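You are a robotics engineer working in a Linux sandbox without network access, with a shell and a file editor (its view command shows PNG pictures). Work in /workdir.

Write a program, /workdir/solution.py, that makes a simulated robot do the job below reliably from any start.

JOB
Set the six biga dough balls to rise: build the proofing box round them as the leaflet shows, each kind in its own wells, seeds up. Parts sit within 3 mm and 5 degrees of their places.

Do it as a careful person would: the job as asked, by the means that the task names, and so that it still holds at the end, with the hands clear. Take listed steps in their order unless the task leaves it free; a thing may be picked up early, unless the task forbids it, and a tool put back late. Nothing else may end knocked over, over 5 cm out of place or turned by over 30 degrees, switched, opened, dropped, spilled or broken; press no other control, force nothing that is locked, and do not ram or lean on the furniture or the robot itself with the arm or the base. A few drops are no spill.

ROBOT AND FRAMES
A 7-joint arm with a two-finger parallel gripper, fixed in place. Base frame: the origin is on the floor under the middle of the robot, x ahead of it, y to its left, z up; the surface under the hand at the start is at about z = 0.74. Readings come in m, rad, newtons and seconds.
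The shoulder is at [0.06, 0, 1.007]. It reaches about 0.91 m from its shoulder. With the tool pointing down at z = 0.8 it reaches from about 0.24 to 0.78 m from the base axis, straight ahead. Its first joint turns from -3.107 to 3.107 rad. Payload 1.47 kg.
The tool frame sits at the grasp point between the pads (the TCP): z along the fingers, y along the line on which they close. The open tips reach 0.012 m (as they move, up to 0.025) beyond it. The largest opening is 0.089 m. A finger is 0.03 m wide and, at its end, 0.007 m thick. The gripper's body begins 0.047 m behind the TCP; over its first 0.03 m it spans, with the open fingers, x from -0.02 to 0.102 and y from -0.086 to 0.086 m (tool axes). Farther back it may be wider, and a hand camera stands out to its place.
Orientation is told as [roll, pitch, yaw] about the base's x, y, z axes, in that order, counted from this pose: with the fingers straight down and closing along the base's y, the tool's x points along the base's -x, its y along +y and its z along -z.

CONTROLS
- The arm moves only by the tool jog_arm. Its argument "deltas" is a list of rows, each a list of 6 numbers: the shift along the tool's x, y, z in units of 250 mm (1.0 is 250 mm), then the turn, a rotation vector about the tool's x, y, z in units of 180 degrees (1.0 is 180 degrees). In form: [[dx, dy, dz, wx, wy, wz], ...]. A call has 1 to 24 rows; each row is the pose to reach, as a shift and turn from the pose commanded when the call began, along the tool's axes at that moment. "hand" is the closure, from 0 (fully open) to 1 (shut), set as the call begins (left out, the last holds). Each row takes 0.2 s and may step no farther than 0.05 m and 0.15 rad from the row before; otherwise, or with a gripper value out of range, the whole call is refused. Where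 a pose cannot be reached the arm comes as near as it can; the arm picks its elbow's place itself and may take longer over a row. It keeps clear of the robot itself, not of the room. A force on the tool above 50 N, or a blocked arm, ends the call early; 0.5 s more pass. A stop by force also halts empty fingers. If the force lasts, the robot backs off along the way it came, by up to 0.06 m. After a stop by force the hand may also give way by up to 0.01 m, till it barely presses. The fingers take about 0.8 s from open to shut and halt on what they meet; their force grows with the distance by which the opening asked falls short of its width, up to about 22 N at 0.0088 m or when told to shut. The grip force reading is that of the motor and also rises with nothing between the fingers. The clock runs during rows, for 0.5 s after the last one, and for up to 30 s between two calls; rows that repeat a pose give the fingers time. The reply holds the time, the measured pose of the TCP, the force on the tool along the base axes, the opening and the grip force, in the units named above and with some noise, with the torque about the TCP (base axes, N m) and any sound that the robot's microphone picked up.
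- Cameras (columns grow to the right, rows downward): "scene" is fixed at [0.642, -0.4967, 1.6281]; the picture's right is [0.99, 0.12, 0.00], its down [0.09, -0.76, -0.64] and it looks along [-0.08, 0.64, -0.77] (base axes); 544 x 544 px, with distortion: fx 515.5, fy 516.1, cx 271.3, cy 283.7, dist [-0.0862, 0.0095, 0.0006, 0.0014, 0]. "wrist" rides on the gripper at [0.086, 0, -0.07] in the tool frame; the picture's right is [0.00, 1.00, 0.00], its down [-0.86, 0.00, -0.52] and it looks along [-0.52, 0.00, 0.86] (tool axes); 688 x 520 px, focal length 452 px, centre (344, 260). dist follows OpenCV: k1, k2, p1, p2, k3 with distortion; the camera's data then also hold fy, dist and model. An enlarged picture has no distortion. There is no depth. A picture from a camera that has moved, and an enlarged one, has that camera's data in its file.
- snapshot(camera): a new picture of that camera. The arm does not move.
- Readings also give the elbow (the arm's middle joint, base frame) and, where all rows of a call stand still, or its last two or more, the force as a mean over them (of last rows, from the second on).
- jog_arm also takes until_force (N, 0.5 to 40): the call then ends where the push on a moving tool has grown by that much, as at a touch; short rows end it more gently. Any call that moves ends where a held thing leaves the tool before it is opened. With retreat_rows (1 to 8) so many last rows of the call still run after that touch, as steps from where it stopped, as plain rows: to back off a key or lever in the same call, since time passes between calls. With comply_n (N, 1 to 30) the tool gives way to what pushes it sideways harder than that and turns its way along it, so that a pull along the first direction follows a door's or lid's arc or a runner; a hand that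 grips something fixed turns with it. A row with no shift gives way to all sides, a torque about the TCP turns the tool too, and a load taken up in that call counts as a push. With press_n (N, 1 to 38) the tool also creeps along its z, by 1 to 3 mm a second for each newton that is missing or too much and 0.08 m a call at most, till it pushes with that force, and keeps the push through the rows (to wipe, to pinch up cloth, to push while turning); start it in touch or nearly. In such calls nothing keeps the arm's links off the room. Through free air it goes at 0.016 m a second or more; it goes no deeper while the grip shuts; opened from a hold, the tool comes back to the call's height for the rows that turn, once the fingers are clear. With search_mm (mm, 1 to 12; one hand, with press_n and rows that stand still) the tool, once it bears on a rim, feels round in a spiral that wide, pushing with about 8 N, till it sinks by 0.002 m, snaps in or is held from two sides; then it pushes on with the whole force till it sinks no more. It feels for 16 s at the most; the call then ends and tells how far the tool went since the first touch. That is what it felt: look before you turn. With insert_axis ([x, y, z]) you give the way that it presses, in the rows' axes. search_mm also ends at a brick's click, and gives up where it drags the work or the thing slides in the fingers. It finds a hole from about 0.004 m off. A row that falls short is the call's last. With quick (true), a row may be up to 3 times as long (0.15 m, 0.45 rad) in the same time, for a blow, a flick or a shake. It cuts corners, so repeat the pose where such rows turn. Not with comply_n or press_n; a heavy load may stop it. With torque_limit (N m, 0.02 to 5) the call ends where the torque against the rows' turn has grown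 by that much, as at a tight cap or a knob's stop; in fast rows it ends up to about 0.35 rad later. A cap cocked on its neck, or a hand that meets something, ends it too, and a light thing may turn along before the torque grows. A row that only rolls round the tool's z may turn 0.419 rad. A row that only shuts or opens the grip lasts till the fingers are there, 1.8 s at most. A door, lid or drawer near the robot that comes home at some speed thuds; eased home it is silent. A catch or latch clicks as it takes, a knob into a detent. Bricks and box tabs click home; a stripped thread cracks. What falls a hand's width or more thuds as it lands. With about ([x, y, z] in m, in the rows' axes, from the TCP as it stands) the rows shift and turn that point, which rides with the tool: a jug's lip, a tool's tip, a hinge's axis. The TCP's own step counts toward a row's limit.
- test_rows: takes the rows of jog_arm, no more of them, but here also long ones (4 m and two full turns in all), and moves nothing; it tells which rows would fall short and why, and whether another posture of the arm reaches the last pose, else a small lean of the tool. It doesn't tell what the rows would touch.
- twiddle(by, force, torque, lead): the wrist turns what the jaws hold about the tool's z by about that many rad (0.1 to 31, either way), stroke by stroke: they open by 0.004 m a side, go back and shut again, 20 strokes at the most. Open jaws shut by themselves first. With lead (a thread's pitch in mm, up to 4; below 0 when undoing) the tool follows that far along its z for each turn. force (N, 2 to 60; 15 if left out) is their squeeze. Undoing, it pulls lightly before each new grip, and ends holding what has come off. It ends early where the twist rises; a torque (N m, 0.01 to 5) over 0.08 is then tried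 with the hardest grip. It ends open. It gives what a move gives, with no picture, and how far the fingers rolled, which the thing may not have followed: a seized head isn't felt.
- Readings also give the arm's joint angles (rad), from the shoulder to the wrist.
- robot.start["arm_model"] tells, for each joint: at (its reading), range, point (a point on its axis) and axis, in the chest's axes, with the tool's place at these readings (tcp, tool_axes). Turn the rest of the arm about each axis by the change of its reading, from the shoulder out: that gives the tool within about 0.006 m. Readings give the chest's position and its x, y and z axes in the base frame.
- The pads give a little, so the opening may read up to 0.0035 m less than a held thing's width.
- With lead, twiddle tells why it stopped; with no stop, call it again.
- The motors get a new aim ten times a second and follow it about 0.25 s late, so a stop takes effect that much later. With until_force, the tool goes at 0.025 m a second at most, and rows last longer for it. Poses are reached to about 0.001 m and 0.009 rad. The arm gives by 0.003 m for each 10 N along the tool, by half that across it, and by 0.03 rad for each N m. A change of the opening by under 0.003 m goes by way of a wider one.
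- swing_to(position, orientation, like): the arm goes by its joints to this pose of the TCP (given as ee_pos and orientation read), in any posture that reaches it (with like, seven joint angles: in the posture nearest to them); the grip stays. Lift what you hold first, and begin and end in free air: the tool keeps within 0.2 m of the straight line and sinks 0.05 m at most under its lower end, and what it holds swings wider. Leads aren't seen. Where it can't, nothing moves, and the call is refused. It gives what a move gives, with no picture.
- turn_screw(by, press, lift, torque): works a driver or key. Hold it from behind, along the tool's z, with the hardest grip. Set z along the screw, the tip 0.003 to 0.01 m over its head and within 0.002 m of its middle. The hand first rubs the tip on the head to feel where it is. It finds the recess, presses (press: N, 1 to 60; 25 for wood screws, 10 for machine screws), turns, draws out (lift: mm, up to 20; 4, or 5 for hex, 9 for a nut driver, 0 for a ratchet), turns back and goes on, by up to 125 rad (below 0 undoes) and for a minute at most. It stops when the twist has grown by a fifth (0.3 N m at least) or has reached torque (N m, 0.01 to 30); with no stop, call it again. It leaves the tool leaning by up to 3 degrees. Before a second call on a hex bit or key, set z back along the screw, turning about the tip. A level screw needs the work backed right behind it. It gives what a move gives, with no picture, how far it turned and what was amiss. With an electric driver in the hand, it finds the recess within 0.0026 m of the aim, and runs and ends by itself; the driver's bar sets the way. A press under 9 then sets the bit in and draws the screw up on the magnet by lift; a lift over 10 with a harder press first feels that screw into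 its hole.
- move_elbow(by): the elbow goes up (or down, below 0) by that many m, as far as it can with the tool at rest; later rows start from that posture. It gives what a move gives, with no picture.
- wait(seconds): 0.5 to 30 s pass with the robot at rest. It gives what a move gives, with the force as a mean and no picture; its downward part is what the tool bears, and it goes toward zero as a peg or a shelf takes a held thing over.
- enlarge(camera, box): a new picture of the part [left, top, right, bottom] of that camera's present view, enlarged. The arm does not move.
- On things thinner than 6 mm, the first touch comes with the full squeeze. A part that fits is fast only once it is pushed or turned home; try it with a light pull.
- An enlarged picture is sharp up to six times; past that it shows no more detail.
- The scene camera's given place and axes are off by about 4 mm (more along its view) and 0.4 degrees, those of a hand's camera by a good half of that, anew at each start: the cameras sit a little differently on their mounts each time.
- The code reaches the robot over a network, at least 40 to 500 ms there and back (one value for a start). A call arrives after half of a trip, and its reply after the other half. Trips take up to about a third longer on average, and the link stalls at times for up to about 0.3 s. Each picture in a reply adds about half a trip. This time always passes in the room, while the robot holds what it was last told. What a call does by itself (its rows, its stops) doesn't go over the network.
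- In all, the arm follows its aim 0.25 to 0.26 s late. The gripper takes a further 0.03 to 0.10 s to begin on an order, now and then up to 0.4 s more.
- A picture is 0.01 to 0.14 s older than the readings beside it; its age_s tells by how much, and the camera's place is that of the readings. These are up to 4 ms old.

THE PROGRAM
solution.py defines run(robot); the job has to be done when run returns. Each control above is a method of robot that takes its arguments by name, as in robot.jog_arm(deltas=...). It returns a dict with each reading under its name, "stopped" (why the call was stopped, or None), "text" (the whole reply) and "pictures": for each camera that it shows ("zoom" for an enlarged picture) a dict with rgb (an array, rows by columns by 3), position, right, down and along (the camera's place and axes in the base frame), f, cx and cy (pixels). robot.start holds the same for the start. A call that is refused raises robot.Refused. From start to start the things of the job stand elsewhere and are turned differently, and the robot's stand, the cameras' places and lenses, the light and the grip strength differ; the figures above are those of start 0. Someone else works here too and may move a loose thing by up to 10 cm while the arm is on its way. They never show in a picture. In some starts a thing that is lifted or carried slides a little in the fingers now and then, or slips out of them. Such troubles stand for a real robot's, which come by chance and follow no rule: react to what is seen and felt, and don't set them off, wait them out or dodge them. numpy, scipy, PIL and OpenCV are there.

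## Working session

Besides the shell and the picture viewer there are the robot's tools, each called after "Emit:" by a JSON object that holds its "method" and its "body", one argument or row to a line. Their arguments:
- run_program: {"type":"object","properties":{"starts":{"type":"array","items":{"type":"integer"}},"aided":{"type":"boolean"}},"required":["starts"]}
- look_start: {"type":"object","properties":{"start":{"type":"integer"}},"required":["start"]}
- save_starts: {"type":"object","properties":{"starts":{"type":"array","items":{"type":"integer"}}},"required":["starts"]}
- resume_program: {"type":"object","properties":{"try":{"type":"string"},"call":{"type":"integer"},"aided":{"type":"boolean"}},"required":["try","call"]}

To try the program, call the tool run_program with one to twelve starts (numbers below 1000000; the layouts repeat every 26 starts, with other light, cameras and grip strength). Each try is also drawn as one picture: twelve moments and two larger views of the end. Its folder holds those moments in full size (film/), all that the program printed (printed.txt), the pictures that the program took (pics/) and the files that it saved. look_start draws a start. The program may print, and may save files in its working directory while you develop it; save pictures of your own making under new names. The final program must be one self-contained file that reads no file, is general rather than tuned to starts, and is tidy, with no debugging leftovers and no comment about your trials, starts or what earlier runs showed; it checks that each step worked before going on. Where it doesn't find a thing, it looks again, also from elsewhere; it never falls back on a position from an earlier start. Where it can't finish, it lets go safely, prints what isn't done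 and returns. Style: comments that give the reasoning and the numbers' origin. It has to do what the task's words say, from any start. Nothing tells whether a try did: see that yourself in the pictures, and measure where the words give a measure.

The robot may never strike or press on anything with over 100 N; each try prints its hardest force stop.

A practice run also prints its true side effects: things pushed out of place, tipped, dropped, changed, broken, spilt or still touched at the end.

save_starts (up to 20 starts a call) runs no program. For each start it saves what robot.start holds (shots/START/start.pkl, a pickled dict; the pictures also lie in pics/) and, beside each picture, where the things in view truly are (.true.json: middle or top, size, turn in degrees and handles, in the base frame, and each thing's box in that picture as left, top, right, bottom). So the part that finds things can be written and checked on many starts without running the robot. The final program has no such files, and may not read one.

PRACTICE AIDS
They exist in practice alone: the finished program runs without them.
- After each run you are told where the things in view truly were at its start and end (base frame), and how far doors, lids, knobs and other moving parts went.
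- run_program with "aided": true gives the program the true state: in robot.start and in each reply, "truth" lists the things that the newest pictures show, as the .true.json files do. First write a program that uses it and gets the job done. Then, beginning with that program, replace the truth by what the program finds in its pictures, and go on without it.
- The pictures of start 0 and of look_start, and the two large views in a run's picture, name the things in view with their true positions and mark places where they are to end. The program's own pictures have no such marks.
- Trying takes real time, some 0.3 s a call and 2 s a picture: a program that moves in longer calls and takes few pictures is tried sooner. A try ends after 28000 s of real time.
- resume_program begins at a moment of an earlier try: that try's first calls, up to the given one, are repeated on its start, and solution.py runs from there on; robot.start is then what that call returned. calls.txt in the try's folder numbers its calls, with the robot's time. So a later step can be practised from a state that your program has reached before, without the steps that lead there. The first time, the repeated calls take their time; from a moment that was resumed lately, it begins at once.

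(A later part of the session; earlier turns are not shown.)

View /workdir/v/a.png

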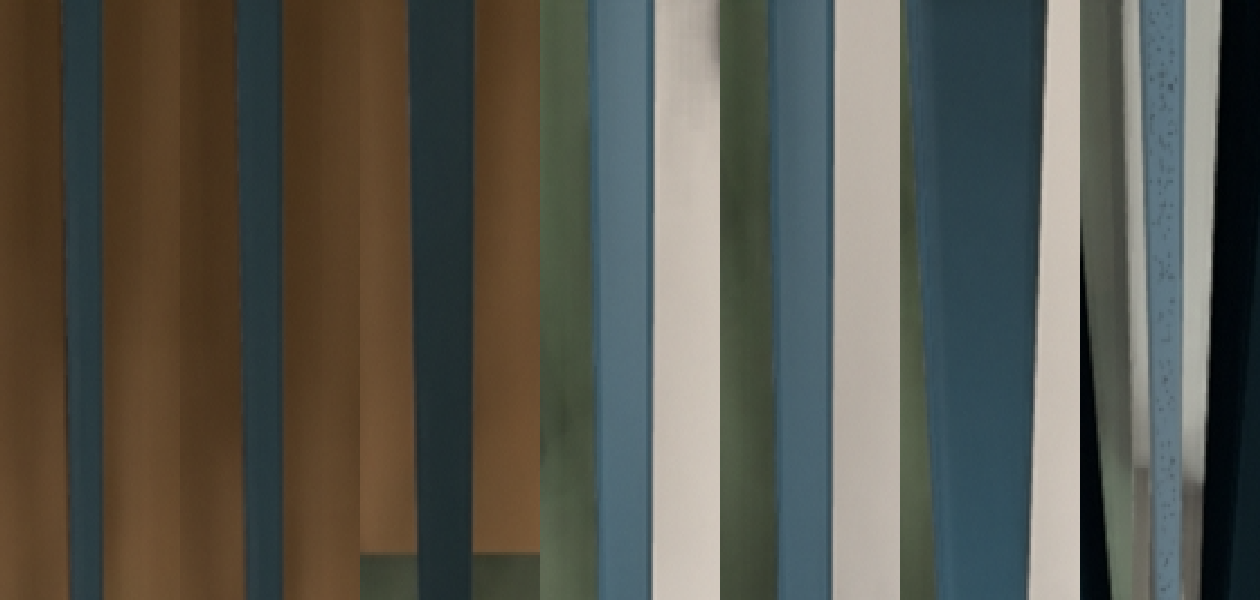

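```bash
cd /workdir/dev; wc -l src/*.py; cat src/10_geom.py src/20_arm.py
```

```text
   87 src/10_geom.py
  187 src/20_arm.py
  137 src/30_shapes.py
   91 src/40_parts.py
  216 src/50_vision.py
   54 src/55_match.py
  137 src/60_kinds.py
  133 src/65_find.py
  148 src/70_cell.py
  153 src/75_watch.py
  274 src/80_skills.py
  122 src/90_job.py
 1739 total
import itertools
from collections import namedtuple

import cv2
import numpy as np
from scipy.spatial import ConvexHull, KDTree
from scipy.spatial.transform import Rotation

MM = 1e-3
DEG = np.pi / 180
UP = np.array([0.0, 0.0, 1.0])
TABLE = 0.74                              # height of the table, from the robot's data sheet
FINGERS_DOWN = np.diag([-1.0, 1.0, -1.0])  # the tool's axes at orientation [0, 0, 0]


class Trouble(Exception):
    """A step did not work; the message says what was seen or felt."""


# --------------------------------------------------------------------------------------
# Poses are 4 x 4 matrices
# --------------------------------------------------------------------------------------

def turn(vector):
    return cv2.Rodrigues(np.asarray(vector, float))[0]


def turn_vector(matrix):
    return Rotation.from_matrix(matrix[:3, :3]).as_rotvec()


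def pose(position=(0, 0, 0), axes=np.eye(3)):
    result = np.eye(4)
    result[:3, :3], result[:3, 3] = axes, position
    return result


def level(x, y, z, yaw=0.0):
    return pose((x, y, z), turn(UP * yaw))


def inverse(p):
    return pose(-p[:3, :3].T @ p[:3, 3], p[:3, :3].T)


def apply(p, points):
    return np.asarray(points) @ p[:3, :3].T + p[:3, 3]


def shifted(p, by):
    return pose(p[:3, 3] + by, p[:3, :3])


def raised(p, by):
    return shifted(p, UP * by)


def at_height(p, z):
    return raised(p, z - p[2, 3])


def wrap(angle, period=2 * np.pi):
    return (angle + period / 2) % period - period / 2


def yaw_of(p):
    """Heading of a pose, taken from its y axis, which stays level when a tool is pitched."""
    return np.arctan2(-p[0, 1], p[1, 1])


def tilt_of(p):
    return np.arccos(np.clip(p[2, 2], -1, 1))


def distance(a, b):
    return np.linalg.norm(a[:3, 3] - b[:3, 3])


def tool_axes(yaw, pitch=0.0):
    """Fingers down, camera looking towards yaw. Pitch raises the camera over the fingers."""
    return turn(UP * yaw) @ turn((0, pitch, 0)) @ FINGERS_DOWN


def unit(v):
    return v / np.maximum(np.linalg.norm(v, axis=-1, keepdims=True), 1e-12)


# --------------------------------------------------------------------------------------
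# The arm
# --------------------------------------------------------------------------------------

FULL_GAP = 0.0888
SHIFT_STEP, TURN_STEP = 1 * MM, 0.009     # how finely the arm can be moved (data sheet)


def whole_steps(values, step):
    """Rounds to whole steps, a little towards zero so that noise causes no hunting."""
    return np.sign(values) * np.floor(np.abs(values) / step + 0.42) * step


def tip_depth(gap):
    """How far the finger tips stand beyond the TCP. The fingers swing on links, so the
    depth follows a circle through 12 mm (open) and 25 mm (nearly shut)."""
    return 0.0253 - 0.053 + np.sqrt(0.053 ** 2 - (gap / 2 - 0.0093) ** 2)


def tool_pose(reading):
    angles = Rotation.from_euler("xyz", reading["orientation"])
    return pose(reading["ee_pos"], angles.as_matrix() @ FINGERS_DOWN)


class Arm:
    """Moves the tool to poses given in the base frame."""

    def __init__(self, robot):
        self.robot = robot
        self.reading = robot.start
        self.aim = self.tool               # the pose last commanded; jog rows count from it
        self.asked_gap = self.gap
        model = robot.start["arm_model"]
        chest = pose(robot.start["chest position"], np.transpose(robot.start["chest axes"]))
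        self.rest = np.array(model["at"])
        self.rest_tool = pose(apply(chest, model["tcp"]), self.tool[:3, :3])
        self.pivots = apply(chest, model["point"])
        self.axes = unit(np.array(model["axis"]) @ chest[:3, :3].T)
        self.limits = np.array(model["range"])

    @property
    def tool(self):
        return tool_pose(self.reading)

    @property
    def gap(self):
        return self.reading["finger_gap"]

    @property
    def joints(self):
        return np.array(self.reading["joint angles"])

    def bearing(self, point):
        """Direction and distance of a point from the shoulder, seen from above."""
        d = np.asarray(point)[:2] - self.pivots[0, :2]
        return np.arctan2(d[1], d[0]), np.hypot(*d)

    def forward(self, joints):
        """The tool's pose and the 6 x 7 Jacobian at these joint angles."""
        link, axes, pivots = np.eye(4), np.empty((7, 3)), np.empty((7, 3))
        for k, change in enumerate(joints - self.rest):
            axes[k], pivots[k] = link[:3, :3] @ self.axes[k], apply(link, self.pivots[k])
            r = turn(self.axes[k] * change)
            link = link @ pose(self.pivots[k] - r @ self.pivots[k], r)
        tool = link @ self.rest_tool
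        return tool, np.vstack([np.cross(axes, tool[:3, 3] - pivots).T, axes.T])

    def posture(self, goal, spare=0.1):
        """Joint angles for a pose with the elbow straight up, or None.

        The joints must have spare (rad) to their ends, to the stretched arm (joint 4 at 0.4)
        and to the straight wrist (joint 6 at 0), so that small corrections remain possible."""
        wrist = goal[:3, 3] - 0.25 * goal[:3, 2]
        if np.linalg.norm(wrist - self.pivots[0]) > 0.76:
            return None
        heading, _ = self.bearing(wrist)
        q = np.array([heading, 0.4, 0, 1.6, 0, 1.2, wrap(heading - yaw_of(goal) - np.pi)])
        free = [0, 1, 3, 4, 5, 6]
        for _ in range(20):
            tool, jacobian = self.forward(q)
            error = np.r_[goal[:3, 3] - tool[:3, 3], turn_vector(goal @ inverse(tool))]
            if np.abs(error).max() < 3e-4:
                q[6] = wrap(q[6])
                margins = np.r_[q - self.limits[:, 0], self.limits[:, 1] - q,
                                (q[3] - 0.4) / 2, q[5] / 1.5]
                return q if margins.min() > spare else None
            j = jacobian[:, free]
            step = np.linalg.solve(j.T @ j + 1e-5 * np.eye(6), j.T @ error)
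            q[free] += step * min(1, 0.5 / np.abs(step).max())
        return None

    def within_reach(self, goal):
        """The pose, leaning outward (or inward, if near) by as much as the arm needs to get there."""
        heading, radius = self.bearing(goal[:3, 3])
        for lean in np.arange(0, 25, 3) * DEG * np.sign(radius - 0.4):
            leaning = pose(goal[:3, 3], turn(turn(UP * heading) @ (0, -lean, 0)) @ goal[:3, :3])
            if self.posture(leaning, 0.2) is not None:
                return leaning
        return goal

    def jog(self, poses, **options):
        """Runs through the poses; returns why the robot stopped early, or None."""
        for first in range(0, len(poses), 20):
            part = poses[first:first + 20]
            local = [inverse(self.aim) @ p for p in part]
            rows = [np.r_[p[:3, 3] / 0.25, turn_vector(p) / np.pi].tolist() for p in local]
            self.reading = self.robot.jog_arm(deltas=rows, **options)
            start, self.aim = self.aim, part[-1]
            miss = inverse(self.aim) @ self.tool
            astray = np.linalg.norm(miss[:3, 3]) > 6 * MM or np.linalg.norm(turn_vector(miss)) > 0.05
            if self.reading["stopped"] or astray:
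                # After a touch the robot aims at how far it got along its way; after any
                # other stop, at where it stands.
                way = unit(self.aim[:3, 3] - start[:3, 3])
                got = shifted(start, way * (way @ (self.tool - start)[:3, 3]))
                self.aim = got if "row's line" in self.reading["text"] else self.tool
                return self.reading["stopped"] or "the arm fell short"
        return None

    @staticmethod
    def line(start, goal, step=0.04, spin=None):
        """Poses along the straight way to the goal, eased at both ends.

        spin is the turn about the vertical, where the short way round is not wanted."""
        spin = wrap(yaw_of(goal) - yaw_of(start)) if spin is None else spin
        lean = turn_vector(turn(-UP * spin) @ goal[:3, :3] @ start[:3, :3].T)
        rows = max(distance(start, goal) / step, (abs(spin) + np.linalg.norm(lean)) / 0.14)
        speeds = np.ones(max(int(np.ceil(rows)), 1))
        if len(speeds) > 2:
            speeds = np.r_[0.5, speeds[1:], 0.5]
        return [pose(start[:3, 3] + s * (goal[:3, 3] - start[:3, 3]),
                     turn(UP * spin * s) @ turn(lean * s) @ start[:3, :3])
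                for s in np.cumsum(speeds) / speeds.sum()]

    def move(self, *corners, step=0.04, spin=None):
        """Straight moves through free air. Each corner's row is repeated, so that the arm
        comes to rest there and does not cut it."""
        stop = self.jog([p for start, goal in zip((self.aim, *corners), corners)
                         for p in self.line(start, goal, step, spin) + [goal]])
        if stop:
            raise Trouble(f"a move ended early ({stop})")

    def settle(self, goal, point=(0, 0, 0)):
        """Brings a point that rides with the tool, and the tool's axes, as near to goal as the
        drives allow. They move in whole steps, so the aim is changed by whole steps too."""
        for _ in range(3):
            spin = whole_steps(turn_vector(goal @ inverse(self.tool)), TURN_STEP)
            turned = pose(self.tool[:3, 3], turn(spin) @ self.tool[:3, :3])
            shift = whole_steps(apply(goal, point) - apply(turned, point), SHIFT_STEP)
            note("settle", (apply(goal, point) - apply(self.tool, point)) / MM, turn_vector(goal @ inverse(self.tool)) / MM)
            if not (spin.any() or shift[:2].any() or abs(shift[2]) > SHIFT_STEP):
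                break
            self.move(pose(self.aim[:3, 3] + shift, turn(spin) @ self.aim[:3, :3]))

    def feel(self):
        """The mean force and torque on the tool at rest."""
        self.jog([self.aim] * 3)
        return np.r_[self.reading["force"], self.reading["moment"]]

    def spin_to(self, goal):
        """The turn about the vertical that keeps the last joint inside its range."""
        q = self.posture(goal)
        if q is None:
            raise Trouble("a pose is out of reach")
        short = wrap(yaw_of(goal) - yaw_of(self.aim))
        swept = self.bearing(goal[:3, 3])[0] - self.bearing(self.aim[:3, 3])[0]
        wanted = swept - (q[6] - self.joints[6])
        return wanted + wrap(short - wanted)

    def swing(self, goal):
        """A move by the joints, which also brings the elbow back up."""
        q = self.posture(goal)
        if q is None:
            raise Trouble("a pose is out of reach")
        angles = Rotation.from_matrix(goal[:3, :3] @ FINGERS_DOWN).as_euler("xyz")
        self.reading = self.robot.swing_to(position=goal[:3, 3].tolist(),
                                           orientation=angles.tolist(), like=q.tolist())
        self.aim = goal
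        if self.reading["stopped"] or distance(self.tool, goal) > 4 * MM:
            self.aim = self.tool
            raise Trouble(f"a swing ended early ({self.reading['stopped']})")

    def set_gap(self, gap):
        self.asked_gap = max(gap, 0)
        self.jog([self.aim], hand=float(np.clip(1 - gap / FULL_GAP, 0, 1)))
```

```bash
cd /workdir/dev; cat src/30_shapes.py src/40_parts.py
```

```text
# --------------------------------------------------------------------------------------
# Shapes
# --------------------------------------------------------------------------------------

def along(a, b, spacing):
    """Evenly spaced points between a and b, half a space in from the ends."""
    count = max(int(round(np.linalg.norm(b - a) / spacing)), 1)
    return a + ((np.arange(count) + 0.5) / count)[:, None] * (b - a)


class Solid:
    """A convex body, with points along its edges from which its outline is chosen."""

    def __init__(self, corners):
        self.corners = np.asarray(corners, float)
        hull = ConvexHull(self.corners)
        self.faces = self.corners[hull.simplices]
        self.planes = np.unique(hull.equations.round(7), axis=0)
        self.middle = self.corners.mean(0)
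        self.radius = np.linalg.norm(self.corners - self.middle, axis=1).max()
        rows = []
        for face, neighbours in enumerate(hull.neighbors):
            for k, other in enumerate(neighbours):
                n1, n2 = hull.equations[[face, other], :3]
                if other > face and n1 @ n2 < 0.99999:
                    a, b = np.delete(self.faces[face], k, axis=0)
                    rows += [(p, unit(b - a), n1, n2) for p in along(a, b, 1.5 * MM)]
        self.edges = np.array(rows)

    def outline(self, eye):
        """Rows of (point, tangent, outward direction) on the outline seen from eye."""
        point, tangent, n1, n2 = self.edges.transpose(1, 0, 2)
        sight = eye - point
        rim = (np.sum(n1 * sight, 1) > 0) != (np.sum(n2 * sight, 1) > 0)
        return np.stack([point, tangent, n1 + n2], 1)[rim]

    def entry(self, eye, points):
        """Where the rays from eye to the points enter: 1 at the point, inf for a miss."""
        rays, result = points - eye, np.full(len(points), np.inf)
        near = np.linalg.norm(np.cross(unit(rays), self.middle - eye), axis=1) < self.radius
        height = self.planes[:, :3] @ eye + self.planes[:, 3]
        rate = rays[near] @ self.planes[:, :3].T
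        t = -height / np.where(np.abs(rate) < 1e-12, 1e-12, rate)
        enter = np.where(rate <= -1e-12, t, 0).max(1)
        leave = np.where(rate > -1e-12, t, np.inf).min(1)
        result[near] = np.where(enter < leave, enter, np.inf)
        return result

    def surface(self, spacing):
        """Points all over the surface."""
        points = []
        for a, b, c in self.faces:
            n = int(max(np.linalg.norm([b - a, c - a, c - b], axis=1)) / spacing) + 1
            i, j = np.triu_indices(n + 1)
            points.append(a + np.outer(i / n, b - a) + np.outer(1 - j / n, c - a))
        points = np.vstack(points)
        return points[np.unique((points / spacing).round(), axis=0, return_index=True)[1]]


def block(x, y, z, bevel=0.0):
    """A box from three (low, high) pairs in mm."""
    corners = np.array(list(itertools.product(x, y, z)), float)
    inward = bevel * np.sign(corners.mean(0) - corners)
    return Solid(np.vstack([corners + inward * (1 - axis) for axis in np.eye(3)]) * MM)


def lathe(profile, sides=32, x=0.0, y=0.0):
    """A round body from (radius, height) pairs in mm."""
    return Solid(np.array([(*p, z) for r, z in profile for p in circle(r, x, y, sides)]) * MM)


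def marked(corners, z, sign=1, closed=True):
    """Edge points of a level polygon (mm). With sign 1 the polygon's left side, its inside
    when it runs anticlockwise, is the brighter one."""
    corners = np.array([(x, y, z) for x, y in corners]) * MM
    ends = np.roll(corners, -1, 0) if closed else corners[1:]
    return np.array([(p, unit(b - a), sign * np.cross(unit(b - a), UP))
                     for a, b in zip(corners, ends) for p in along(a, b, 1.5 * MM)])


def rectangle(x, y):
    (x0, x1), (y0, y1) = sorted(x), sorted(y)
    return [(x0, y0), (x1, y0), (x1, y1), (x0, y1)]


def circle(radius, x=0.0, y=0.0, sides=48):
    angles = np.arange(sides) * 2 * np.pi / sides
    return np.c_[x + radius * np.cos(angles), y + radius * np.sin(angles)]


GREY, BLUE = (0.33, 0.33, 0.33), (-1, 0, 1)


def coloured(rows, colour):
    return np.concatenate([rows, np.broadcast_to(colour, (len(rows), 1, 3))], 1)


class Shape:
    """What a part looks like and how much room it takes.

    solids give its outline; colour is the mix of R, G and B that is higher on the part than
    beside it (0: any change of colour is an edge). marks are further edges of that colour,
    shades those between bright and dark. rough tells how exact the edges are (mm)."""

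    def __init__(self, solids, colour, marks=(), shades=(), outlined=True, bulk=(), rough=0.2,
                 spacing=3):
        self.solids, self.colour, self.outlined, self.rough = solids, colour, outlined, rough * MM
        self.marks = np.vstack([np.zeros((0, 4, 3))] + [coloured(rows, colour) for rows in marks]
                               + [coloured(rows, GREY) for rows in shades])
        self.cloud = np.vstack([s.surface(spacing * MM) for s in [*solids, *bulk]])
        self.box = np.array([self.cloud.min(0), self.cloud.max(0)])
        self.corners = np.array(list(itertools.product(*self.box.T)))
        self.middle, self.radius = self.box.mean(0), np.linalg.norm(self.box[1] - self.box[0]) / 2

    def entry(self, eye, points):
        if not (unit(points - eye) @ (self.middle - eye) + 1e-9).clip(0).max(initial=0) ** 2 \
                > np.sum(np.square(self.middle - eye)) - self.radius ** 2:
            return np.full(len(points), np.inf)         # all rays pass far from the part
        return np.min([s.entry(eye, points) for s in self.solids], axis=0)

    def edges(self, eye):
        """Rows of (point, tangent, outward direction, colour) on the edges that can be seen
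        from eye, all in the part's own frame."""
        rows = self.marks
        if self.outlined:
            outline = np.vstack([s.outline(eye) for s in self.solids])
            point, tangent, outward = outline.transpose(1, 0, 2)
            side = unit(np.cross(tangent, point - eye))
            side *= np.sign(np.sum(side * outward, 1))[:, None]
            # An outline counts only where the part does not go on beside it.
            alone = np.isinf(np.minimum(self.entry(eye, point + 0.3 * MM * side),
                                        self.entry(eye, point + 1.5 * MM * side)))
            rows = np.vstack([rows, coloured(np.stack([point, tangent, side], 1)[alone], self.colour)])
        reach = np.linalg.norm(rows[:, 0] - eye, axis=1)
        return rows[(1 - self.entry(eye, rows[:, 0])) * reach < 1.0 * MM]


# Sizes in mm, measured on the parts with the hand's camera. Each part's origin is the
# middle of its underside, with x along its length.
CORNERS = ((1, 1), (-1, 1), (-1, -1), (1, -1))
PLATE_TOP, POST_TOP = 20.0, 118.0


def mirrored(x, y):
    """A rectangle of the first quadrant, repeated in all four."""
    return [(sx * np.array(x), sy * np.array(y)) for sx, sy in CORNERS]


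def make_base():
    """Plate and posts. Each post has two slots between thin lips."""
    tops = (mirrored((109.5, 123), (79.5, 93))
            + mirrored((102.5, 109.5), (79.5, 82.3)) + mirrored((102.5, 109.5), (88.7, 93))
            + mirrored((109.5, 112.3), (72.5, 79.5)) + mirrored((118.7, 123), (72.5, 79.5)))
    solids = [block((-123, 123), (-93, 93), (0, PLATE_TOP), 1.3)]
    solids += [block(x, y, (PLATE_TOP, POST_TOP)) for x, y in tops]
    rim = [(102.5, 93), (102.5, 88.7), (109.5, 88.7), (109.5, 82.3), (102.5, 82.3),
           (102.5, 79.5), (109.5, 79.5), (109.5, 72.5), (112.3, 72.5), (112.3, 79.5),
           (118.7, 79.5), (118.7, 72.5), (123, 72.5), (123, 93)]
    marks = [marked(np.array(rim) * (sx, sy), POST_TOP, sx * sy) for sx, sy in CORNERS]
    seat = [(84.5, 38.5), (101, 38.5), (101, 61.5), (84.5, 61.5), (84.5, 57.7), (97, 57.7),
            (97, 42.3), (84.5, 42.3)]
    corner = [(61, 12), (65, 12), (65, 32), (45, 32), (45, 28), (61, 28)]
    for (rim, top), (sx, sy) in itertools.product(((seat, 29.7), (corner, 25.7)), CORNERS):
        marks.append(marked(np.array(rim) * (sx, sy), top, sx * sy))
    marks.append(marked(rectangle((-123.2, 123.2), (-93.2, 93.2)), PLATE_TOP - 1.3))
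    return Shape(solids, (0.5, 0, 0.5), marks, outlined=False)


def make_pan():
    """A floor, a thin wall, and a ring round each well. The metal mirrors the room, so only
    the flat tops of wall and rings, which are always bright, are used as edges."""
    solids = [block((-101, 101), (-71, 71), (0, 3))]
    for s in (1, -1):
        solids += [block((-100, 100), (s * 71, s * 73), (0, 23.7)),
                   block((s * 101, s * 103), (-70, 70), (0, 23.7))]
    marks = []
    for out, sign in ((2.1, 1), (-0.1, -1)):
        for s in (1, -1):
            marks += [marked(s * np.array([(88, 71 + out), (-88, 71 + out)]), 23.7, sign, False),
                      marked(s * np.array([(101 + out, -58), (101 + out, 58)]), 23.7, sign, False)]
    for x, y in itertools.product((-WELL_X, 0, WELL_X), (-WELL_Y, WELL_Y)):
        solids.append(lathe([(28, 3), (28, 8.4)], 12, x, y))
        marks += [marked(circle(27.9, x, y), 8.4), marked(circle(25.9, x, y), 8.4, -1)]
    return Shape(solids, GREY, marks, outlined=False)


def make_pane(length):
    """The blue bars along the top and the sides; the glass between them can hardly be seen.

    Seen from above, only the lower ends and the dark seams between the bars tell where the
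    pane is lengthwise. They are short, so they are counted several times."""
    x, y = length / 2, (-2.5, 2.5)
    bars = [block((-x, x), y, (86, 98)), block((-x, 12 - x), y, (0, 98)), block((x - 12, x), y, (0, 98))]
    ends = [marked([(s * x, -2), (s * x, 2)], 0, s, False) for s in (1, -1)]
    seams = [marked([(at + 0.2 * s, -2), (at + 0.2 * s, 2)], 98, -s, False)
             for at in (x - 12, 12 - x) for s in (1, -1)]
    return Shape(bars, BLUE, 6 * ends, 3 * seams, bulk=[block((-x, x), (-1, 1), (0, 98))])


def make_lid():
    """The blue frame, flush with the glass, and the knob's pale top with its hole. A lip
    9 mm deep under the frame drops into the box."""
    outer, inner = np.array(CORNERS) * (123, 93), np.array(CORNERS) * (103, 73)
    bars = [Solid(np.array([(*ring[k + j], z) for j in (-1, 0)
                            for ring, z in ((outer, 9), (outer, 13.7), (inner, 13.7))]) * MM)
            for k in range(4)]
    knob = [marked(circle(17.1), KNOB_TOP), marked(circle(5.3), KNOB_TOP, -1)]
    return Shape(bars, BLUE, shades=knob,
                 bulk=[block((-109, 109), (-79, 79), (0, 13)), lathe([(17.2, 13), (17.2, KNOB_TOP)])])


WELL_X, WELL_Y, WELL_FLOOR, KNOB_TOP = 64.2, 33.0, 3.0, 37.0
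BASE, PAN, LID = make_base(), make_pan(), make_lid()
LONG_PANE, SHORT_PANE = make_pane(217), make_pane(157)
TILE = Shape([block((-60, 60), (-27, 27), (0, 17), 0.9)], (1, -1, 0), rough=0.3)
RAIL = Shape([block((-96, 96), (-7, 7), (0, 20), 0.6)], (1, 0, -1))
BALL = Shape([lathe([(16.5, 0), (21.8, 4), (24.2, 9), (24.8, 14), (24, 20), (20.8, 27),
                     (15.3, 32.5), (8, 35.7), (1, 36.5)])], 0, rough=0.6)
THERMOMETER = Shape([lathe([(2.5, 0), (2.5, 58)], 12), lathe([(21, 58), (21, 71)])], 0,
                    [marked(circle(19), 71.5)])
THERMOMETER_HEAD = np.array([0, 0, 64.5]) * MM
BLOCK = Shape([block((-24, 24), (-24, 24), (0, 65))], (1, -1, 0))
RACK = Shape([block((-58, 58), (-76, 76), (0, 32))], (1, 0, -1), rough=1.5)
BOARD = Shape([block((-120, 120), (-77.5, 77.5), (0, 12))], (1, -1, 0))
LEAFLET = Shape([Solid(np.array([(x, y, z) for x in (-210, 210)
                                 for y, z in ((-40, 0), (94, 265), (152, 0))]) * MM)],
                (1, -1, 1), spacing=8)      # its origin lies 40 mm in from its front edge
```

```bash
cd /workdir/dev; cat src/60_kinds.py src/90_job.py x_run.py x_debug.py
```

```text
# --------------------------------------------------------------------------------------
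# Kinds of things, and how each is held
# --------------------------------------------------------------------------------------

class Grip:
    """A way to hold a part: the tool's pose in the part's frame, and the width held.

    The pads' middle line runs through point, and the tips end that far beyond it (mm).
    A hand that leans outward reaches farther, so a light part may be taken with the pads
    askew by some degrees; it turns flat to them as it comes free."""

    def __init__(self, point, beyond, width, yaw, pitch=0, roll=0, askew=0, cost=0.0):
        axes = tool_axes(yaw * DEG, pitch * DEG) @ turn((roll * DEG, 0, 0))
        self.width, self.cost = width * MM, cost + bool(askew) + abs(askew) / 10
        depth = beyond * MM - tip_depth(self.width)
        self.tool = pose(np.array(point) * MM + depth * axes[:, 2], axes)
        pivot = pose((0, 0, -depth))
        self.taking = self.tool @ pivot @ pose(axes=turn((askew * DEG, 0, 0))) @ inverse(pivot)


def end_grips(offset, z, beyonds, width, askews=(0,)):
    """Grips across a long part, so far from its middle that the camera sees one end."""
    return [Grip((-s * offset, 0, z), beyond, width, 90 - 90 * s, pitch, askew=askew,
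                 cost=0.1 * (beyonds[0] - beyond) + abs(pitch) / 6)
            for s in (1, -1) for beyond in beyonds for pitch in (0, 18, -18) for askew in askews]


ASKEW = (0, 5, -5, 9, -9, 13, -13, 17, -17, 21, -21)

# Tints as ranges of log(red / green) and log(blue / green), both less the table's, and of
# how speckled the surface is. Measured on the parts, with a margin.
SPECK = 5.5 * MM            # the size of the dough's specks between the seeds
ANY = (-9, 9)
GREEN = ((-0.09, 0.08), (-0.1, 0.1), ANY)
PALE = ((0.09, 0.23), (0.11, 0.3), ANY)
STEELY = ((0.03, 0.23), (0.05, 0.33), ANY)      # steel also mirrors some of the table
WOODEN = ((0.24, 0.55), (-0.4, 0.03), ANY)
FLOURY = ((0.1, 0.5), (-0.3, 0.27), ANY)
BRICK_RED = ((0.57, 1), (-0.35, 0), ANY)
SKY_BLUE = ((-0.5, -0.08), (0.15, 0.55), ANY)
DOUGHY = ((0.1, 0.24), (0.02, 0.22), (-9, 0.04))
BLUE_SEEDS = ((0.09, 0.25), (0.11, 0.36), (0.07, 9))
BROWN_SEEDS = ((0.27, 0.65), (-0.18, 0.15), (0.07, 9))


class Kind:
    """count: how many there are. face: the height at which the tint shows from above (mm).
    levels: the heights over the table at which it may stand (mm). turns: how many turns about its z leave it the same. entry: how deep it goes into its
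    seat (mm). The slacks tell how far a picture may correct its pose at rest and in the hand,
    in mm and mrad."""

    def __init__(self, name, count, shape, tint, face, grips=(), turns=2, entry=0, levels=(0,),
                 rest_slack=(8, 8, 1, 2, 2, 80), hand_slack=(4, 0.7, 3, 8, 60, 8)):
        self.name, self.count, self.shape, self.grips = name, count, shape, grips
        self.tint, self.face, self.entry = tint, face * MM, entry * MM
        self.proof = 0.53 if shape is BALL else 0.45    # the support that tells it from look-alikes
        self.levels = TABLE + np.array(levels) * MM
        self.turns = [level(0, 0, 0, 2 * np.pi * k / turns) for k in range(turns)]
        self.rest_slack, self.hand_slack = np.array(rest_slack) * MM, np.array(hand_slack) * MM


class Thing:
    def __init__(self, kind):
        self.kind, self.where = kind, np.eye(4)
        self.lost = True                    # where is not to be trusted
        self.host = self.seat = None        # the thing that it has been set in, and its place there

    def rides_on(self, other):
        return self.host is not None and (self.host is other or self.host.rides_on(other))

    @property
    def cloud(self):
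        return apply(self.where, self.kind.shape.cloud)


def ball_kind(name, tint):
    grips = [Grip((0, 0, z), 3, 48, yaw, pitch, roll, cost=cost) for yaw in range(0, 360, 15)
             for pitch in (0, 12, 24, 30, 36, 45, -12, -24)
             for z, roll, cost in ((16, 0, 0), (18.5, 0, 0.7), (18.5, 11, 1), (18.5, -11, 1))]
    return Kind(f"{name} dough ball", 2, BALL, tint, 26, grips, turns=24,
                rest_slack=(8, 8, 8, 0, 0, 0), hand_slack=(4, 1, 3, 0, 0, 0))


def thermometer_grips():
    """The head is held by its rim, leaning so that the camera sees the stem from the side.

    If it lies on its face, only the pads' lower corners reach down to the rim. Held by its
    faces it cannot go into the lid, but it can be fetched from far out."""
    grips = []
    for yaw in range(0, 360, 15):
        grips += [Grip((0, 0, 64.5), 7, 42, yaw, -lean)
                  for lean in (0, 15, 27, 36, 45, 60, 72, 90, 105, 120)]
        grips += [Grip((0, 0, 49.5), 11.5, 42, yaw, -lean, cost=1) for lean in (122, 128)]
        for roll, askew in itertools.product((90, -90), (0, 12, -12, 22, -22, 32, -32)):
            off_centre = turn(UP * yaw * DEG) @ (0, 13 * np.sign(roll), 64.5)
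            grips.append(Grip(off_centre, 8, 13, yaw, roll=roll, askew=askew, cost=1))
    return grips


def pane_kind(name, shape):
    """The camera stands 86 mm out from the fingers and has to see the pane's end face. Grips
    nearer to the end, or leaning along the pane, reach farther where the stand is askew."""
    grips = [Grip((s * (shape.box[1, 0] / MM - from_end), 0, 92), 8, 5, 90 - 90 * s, pitch, cost=cost)
             for from_end, pitch, cost in ((72, 0, 0), (48, 0, 0.5), (48, -18, 1)) for s in (1, -1)]
    return Kind(name, 2, shape, SKY_BLUE, 94, grips, entry=98, levels=(8,),
                rest_slack=(8, 8, 1, 20, 4, 80))


K_BASE = Kind("proofing box base", 1, BASE, PALE, 20)
K_TILE = Kind("terracotta warming tile", 1, TILE, BRICK_RED, 14, end_grips(0, 11, [6, 3], 54), entry=6)
K_RAIL = Kind("wooden rail", 2, RAIL, WOODEN, 14, end_grips(24, 14, [6, 4, 2], 14, ASKEW), entry=10)
K_PAN = Kind("roll pan", 1, PAN, PALE, 20, [Grip((x, s * 72, 11), 0, 2, yaw, cost=abs(x) / 30)
                               for x in (0, -25, 25) for s in (1, -1) for yaw in (0, 180)],
             hand_slack=(4, 1.5, 3, 60, 40, 15))
FLOURED = ball_kind("floured", DOUGHY)
POPPY = ball_kind("poppy seed", BLUE_SEEDS)
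FLAX = ball_kind("flax seed", BROWN_SEEDS)
K_LONG = pane_kind("long side pane", LONG_PANE)
K_SHORT = pane_kind("short side pane", SHORT_PANE)
PANES = (K_LONG, K_SHORT)
K_LID = Kind("proofing box lid", 1, LID, SKY_BLUE, 13,
             [Grip((0, 0, 28), 8, 34.4, yaw, pitch, cost=0.3 * (yaw % 180 == 0) + abs(pitch) / 10)
              for yaw in range(0, 360, 90) for pitch in (0, 18, -18)],
             entry=9, hand_slack=(4, 1, 3, 20, 60, 60))
K_THERMOMETER = Kind("dial thermometer", 1, THERMOMETER, STEELY, 20, thermometer_grips(),
                     turns=24, entry=58, levels=(0, 55), rest_slack=(8, 8, 4, 150, 150, 150),
                     hand_slack=(4, 1, 4, 40, 150, 40))
K_RACK = Kind("pane stand", 1, RACK, WOODEN, 28)
K_BLOCK = Kind("thermometer block", 1, BLOCK, WOODEN, 45, turns=4)
K_BOARD = Kind("floured board", 1, BOARD, FLOURY, 12)
K_LEAFLET = Kind("leaflet", 1, LEAFLET, PALE, 10, turns=1)

# The order in which things are looked for: those found first rule out look-alikes.
KINDS = (K_BASE, K_PAN, K_LID, K_TILE, K_LEAFLET, K_LONG, K_SHORT, K_RACK, K_RAIL,
         POPPY, FLAX, FLOURED, K_BOARD, K_BLOCK, K_THERMOMETER)


# --------------------------------------------------------------------------------------
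# The job
# --------------------------------------------------------------------------------------

def seat_at(x, y, z, yaw=0):
    return level(x * MM, y * MM, z * MM, yaw * DEG)


def well(column, row):
    return seat_at(column * WELL_X, row * WELL_Y, WELL_FLOOR)


# The leaflet's steps as (part, what takes it, its seat there). The tile goes in before the
# rails of the same step, which would leave the fingers no room.
STEPS = [(K_TILE, K_BASE, seat_at(0, 0, PLATE_TOP)),
         (K_RAIL, K_BASE, seat_at(0, 50, PLATE_TOP)), (K_RAIL, K_BASE, seat_at(0, -50, PLATE_TOP)),
         (K_PAN, K_BASE, seat_at(0, 0, PLATE_TOP + 20)),
         (FLOURED, K_PAN, well(0, 1)), (FLOURED, K_PAN, well(0, -1)),
         (POPPY, K_PAN, well(1, 1)), (POPPY, K_PAN, well(-1, -1)),
         (FLAX, K_PAN, well(-1, 1)), (FLAX, K_PAN, well(1, -1)),
         (K_LONG, K_BASE, seat_at(0, 85.5, PLATE_TOP)),
         (K_LONG, K_BASE, seat_at(0, -85.5, PLATE_TOP)),
         (K_SHORT, K_BASE, seat_at(115.5, 0, PLATE_TOP, 90)),
         (K_SHORT, K_BASE, seat_at(-115.5, 0, PLATE_TOP, 90)),
         (K_LID, K_BASE, seat_at(0, 0, POST_TOP - 9)),
         (K_THERMOMETER, K_LID, seat_at(0, 0, KNOB_TOP - 58))]


class Job(Builder):
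    drawn = 0.0                             # how far the pane stand has been drawn nearer

    def set_stand(self):
        """A pane can only be drawn straight out of its slot, and an upright hand may not
        reach the far ones. Then the stand is slid nearer by its nearest pane, and slid back
        before the last panes leave it."""
        arm = self.arm
        panes = [t for t in self.things if t.kind in PANES and not t.host and not t.lost]
        handle = min(panes, key=lambda t: arm.bearing(t.where[:3, 3])[1])
        inward = turn(UP * yaw_of(handle.where))[:, 1]
        inward *= np.sign(inward @ (arm.pivots[0] - handle.where[:3, 3]))

        def grips(pane, drawn):
            where = shifted(pane.where, inward * (drawn - self.drawn))
            return [grip for grip in pane.kind.grips if self.reaches(where @ grip.tool)]

        needed = next((d for d in np.arange(0, 0.13, 0.01) if all(grips(t, d) for t in panes)), 0)
        if needed > self.drawn + 2 * MM or (needed < self.drawn - 0.015 and len(panes) <= 2):
            needed += 5 * MM * (needed > 0)
            grip = self.choose_grip(handle, handle.where, [handle.where], grips(handle, needed))
            if not grip:
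                raise Bump("there is no way to slide the pane stand")
            self.grasp(handle, grip)
            start = arm.tool
            arm.jog(Arm.line(arm.aim, shifted(arm.aim, inward * (needed - self.drawn)), 5 * MM),
                    until_force=15)
            slid = inward @ (arm.tool - start)[:3, 3]
            note("slid", slid / MM, needed / MM)
            self.drawn += slid
            for thing in panes + [self.one(K_RACK)]:
                thing.where = shifted(thing.where, inward * slid)
            self.open_and_leave(grip.width + APPROACH_PLAY)

    def fetch(self, kind, host, seat):
        """Takes a part of this kind, in a grip in which it can be set in its seat. Where
        there is none, the part is first laid down in a handier way."""
        goal = host.where @ seat
        loose = [t for t in self.things if t.kind is kind and not t.lost]
        loose = [t for t in loose if t.seat is seat] or [t for t in loose if not t.host]
        # One that has fallen into the box goes first. The outer panes go before the inner
        # ones, as the stand tips and jams when its last pane is drawn from an end.
        loose.sort(key=lambda t: (distance(t.where, host.where) > 0.13,
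                                  -distance(t.where, self.one(K_RACK).where)))
        if kind in PANES and loose and not loose[0].host:
            self.set_stand()
        for thing in loose:
            grip = self.choose_grip(thing, thing.where, [goal])
            if grip:
                return self.take(thing, grip)
        for thing in loose:
            places = self.resting_places(thing, goal)
            grip = self.choose_grip(thing, thing.where, places)
            if grip:
                self.take(thing, grip)
                self.lay_down(places)
                raise Missing(thing)
        raise Bump(f"there is no way to take the {kind.name}")

    def check(self, thing):
        """Looks whether the part lies in its place, with a margin on the 3 mm and 5 degrees."""
        view = self.picture()
        self.refit(thing.host, [view], 3 * MM, HOST_SLACK)
        self.refit(thing, [view])
        off = inverse(thing.host.where @ thing.seat) @ thing.where
        skew = abs(wrap(yaw_of(off), np.pi)) if len(thing.kind.turns) == 2 else 0
        note("check", off[:3, 3] / MM, skew / DEG, tilt_of(off) / DEG)
        if np.hypot(*off[:2, 3]) > 2.3 * MM or skew > 2 * DEG:
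            raise Trouble(f"the {thing.kind.name} lies {np.hypot(*off[:2, 3]) / MM:.1f} mm off")

    def recover(self, trouble):
        print(f"Trying again: {trouble}.")
        note("TROUBLE", trouble)
        if self.held and not self.holds():
            thing, self.held = self.held, None
            thing.where, thing.lost = at_height(self.arm.tool @ self.in_hand, TABLE), True
        if self.lacking():
            self.look_round(self.lacking()[0].where[:3, 3])
        elif isinstance(trouble, Bump):
            self.take_stock()

    def put(self, kind, host, seat):
        for _ in range(6):
            try:
                if not self.held:
                    self.fetch(kind, host, seat)
                thing = self.held
                self.set_down(host, seat)
                return self.check(thing)
            except Trouble as trouble:
                self.recover(trouble)
        raise Trouble(f"the {kind.name} is not in its place")


def run(robot):
    robot = Spy(robot)
    try: job(robot)
    except Exception: print(traceback.format_exc()[-700:])
    dump()
def job(robot):
    c = Job(robot); first = 0
    if robot.start['clock'] > 1:
        first = resume(c)
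    else:
        views = c.take_stock(); LOG.append(('nsurvey', len(views)))
        c.calibrate(views)
        print('lost', [t.kind.name for t in c.things if t.lost])
    LOG.append(('lens', c.lens.fix))
    for n, (k, hk, seat) in list(enumerate(STEPS))[first:LAST]:
        if n in SKIP: continue
        note('=====', n, k.name, 'after call', robot.n); save(c, n)
        c.put(k, c.one(hk), seat)
    save(c, LAST)
LAST = 16; SKIP = range(10)
import pickle, time, traceback
LOG = []
def note(*a):
    def f(x):
        if isinstance(x, (np.ndarray, list, tuple)):
            try: return np.array2string(np.asarray(x, float), precision=2, suppress_small=True, separator=',').replace(' ', '')
            except Exception: return str(x)
        if isinstance(x, float): return '%.4g' % x
        return str(x)
    with open('log.txt', 'a') as o: o.write(' '.join(f(x) for x in a) + '\n')
SHAPES = {id(v): k for k, v in list(globals().items()) if isinstance(v, Shape)}
_fit = fit
def fit(shape, where, views, slack, *a, **k):
    r = _fit(shape, where, views, slack, *a, **k)
    fr = k.get('frame', a[2] if len(a) > 2 else None)
    fr = where if fr is None else fr
    d = inverse(fr) @ r.where @ inverse(where) @ fr
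    if not QUIET:
        note('  fit', SHAPES.get(id(shape)), [getattr(v, 'n', -1) for v in views], 'd', d[:3, 3] / MM, turn_vector(d) / MM, 'sup %.2f %.2f' % (r.support, r.firm), 'at', r.where[:3, 3] / MM, '%.2f' % (yaw_of(r.where) / DEG))
        LOG.append(('fit', SHAPES.get(id(shape)), where, r.where, [getattr(v, 'n', -1) for v in views], views[0].lens.fix.copy(), r.support, fr, slack))
    return r
_search = search
def search(shape, where, views, spans, *a, **k):
    r = _search(shape, where, views, spans, *a, **k)
    if not QUIET:
        note('  search', SHAPES.get(id(shape)), [getattr(v, 'n', -1) for v in views], 'd', (r.where - where)[:3, 3] / MM, 'sup %.2f %.2f' % (r.support, r.firm), 'at', r.where[:3, 3] / MM)
        LOG.append(('fit', SHAPES.get(id(shape)), where, r.where, [getattr(v, 'n', -1) for v in views], views[0].lens.fix.copy(), r.support, where, spans))
    return r
QUIET = False
class Spy:
    def __init__(s, robot):
        s.r, s.n, s.start, s.Refused, s.truth = robot, 0, robot.start, robot.Refused, {}
        s.keep(robot.start)
        if 'arm_model' not in s.start: note('no arm model'); s.start = {**s.start, 'arm_model': MODEL}
    def keep(s, r):
        for t in r.get('truth', []): s.truth[(t['name'], tuple(np.round(t['centre'], 2)))] = t
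    def __getattr__(s, name):
        def call(**k):
            s.n += 1
            r = getattr(s.r, name)(**k); s.keep(r); s.last = r
            if name in ('snapshot', 'enlarge'): note('#%d' % s.n, name, k)
            else:
                o = {a: b for a, b in k.items() if a not in ('deltas', 'like', 'position', 'orientation')}
                extra = [l for l in r['text'].split('\n') if any(w in l.lower() for w in ('sound', 'heard', 'short', 'left the', 'thud', 'click'))]
                note('#%d' % s.n, '%.1f' % r['clock'], name, len(k.get('deltas', [])), o or '', np.array(r['ee_pos']) / MM, 'F', r['force'], r['moment'], 'gap %.1f/%.0fN' % (r['finger_gap'] / MM, r['gripper_force']), 'q3 %.2f' % r['joint angles'][2], (r['stopped'] or '')[:70], *extra)
            return r
        return call
_picture = Cell.picture
def picture(self, *a, **k):
    v = _picture(self, *a, **k); v.n = self.robot.n; v.truth = self.robot.last.get('truth')
    LOG.append(('view', v.n, v.tool, v.gap, v.truth))
    return v
Cell.picture = picture
def dump():
    pickle.dump(LOG, open('log.pkl', 'wb'))
def save(c, n):
    si = lambda t: [k for k, s in enumerate(STEPS) if s[2] is t.seat]
    st = dict(n=n, call=c.robot.n, clock=c.arm.reading['clock'], fix=c.lens.fix, cast=c.lens.cast, aim=c.arm.aim, asked=c.arm.asked_gap, table=c.table[::5].astype(np.float16), ee=c.robot.start['ee_pos'],
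              model=(c.arm.rest, c.arm.rest_tool, c.arm.pivots, c.arm.axes, c.arm.limits),
              things=[(t.kind.name, t.where, c.things.index(t.host) if t.host else -1, si(t), t.lost) for t in c.things])
    LOG.append(('state', st)); dump()
def restore(c, st):
    a = c.arm; a.rest, a.rest_tool, a.pivots, a.axes, a.limits = st["model"]
    c.lens.fix, c.lens.cast, c.table = st['fix'], st['cast'], st['table'].astype(float); c.arm.aim = st['aim']; c.arm.asked_gap = st['asked']
    for t, (k, w, h, si, lost) in zip(c.things, st['things']):
        t.where, t.host, t.seat, t.lost = w, c.things[h] if h >= 0 else None, STEPS[si[0]][2] if si else None, lost
def resume(c):
    restore(c, STATE); c.robot.n = STATE['call'] - 1; c.robot.start = {**c.robot.start, 'ee_pos': STATE['ee']}
    return STATE['n']
```

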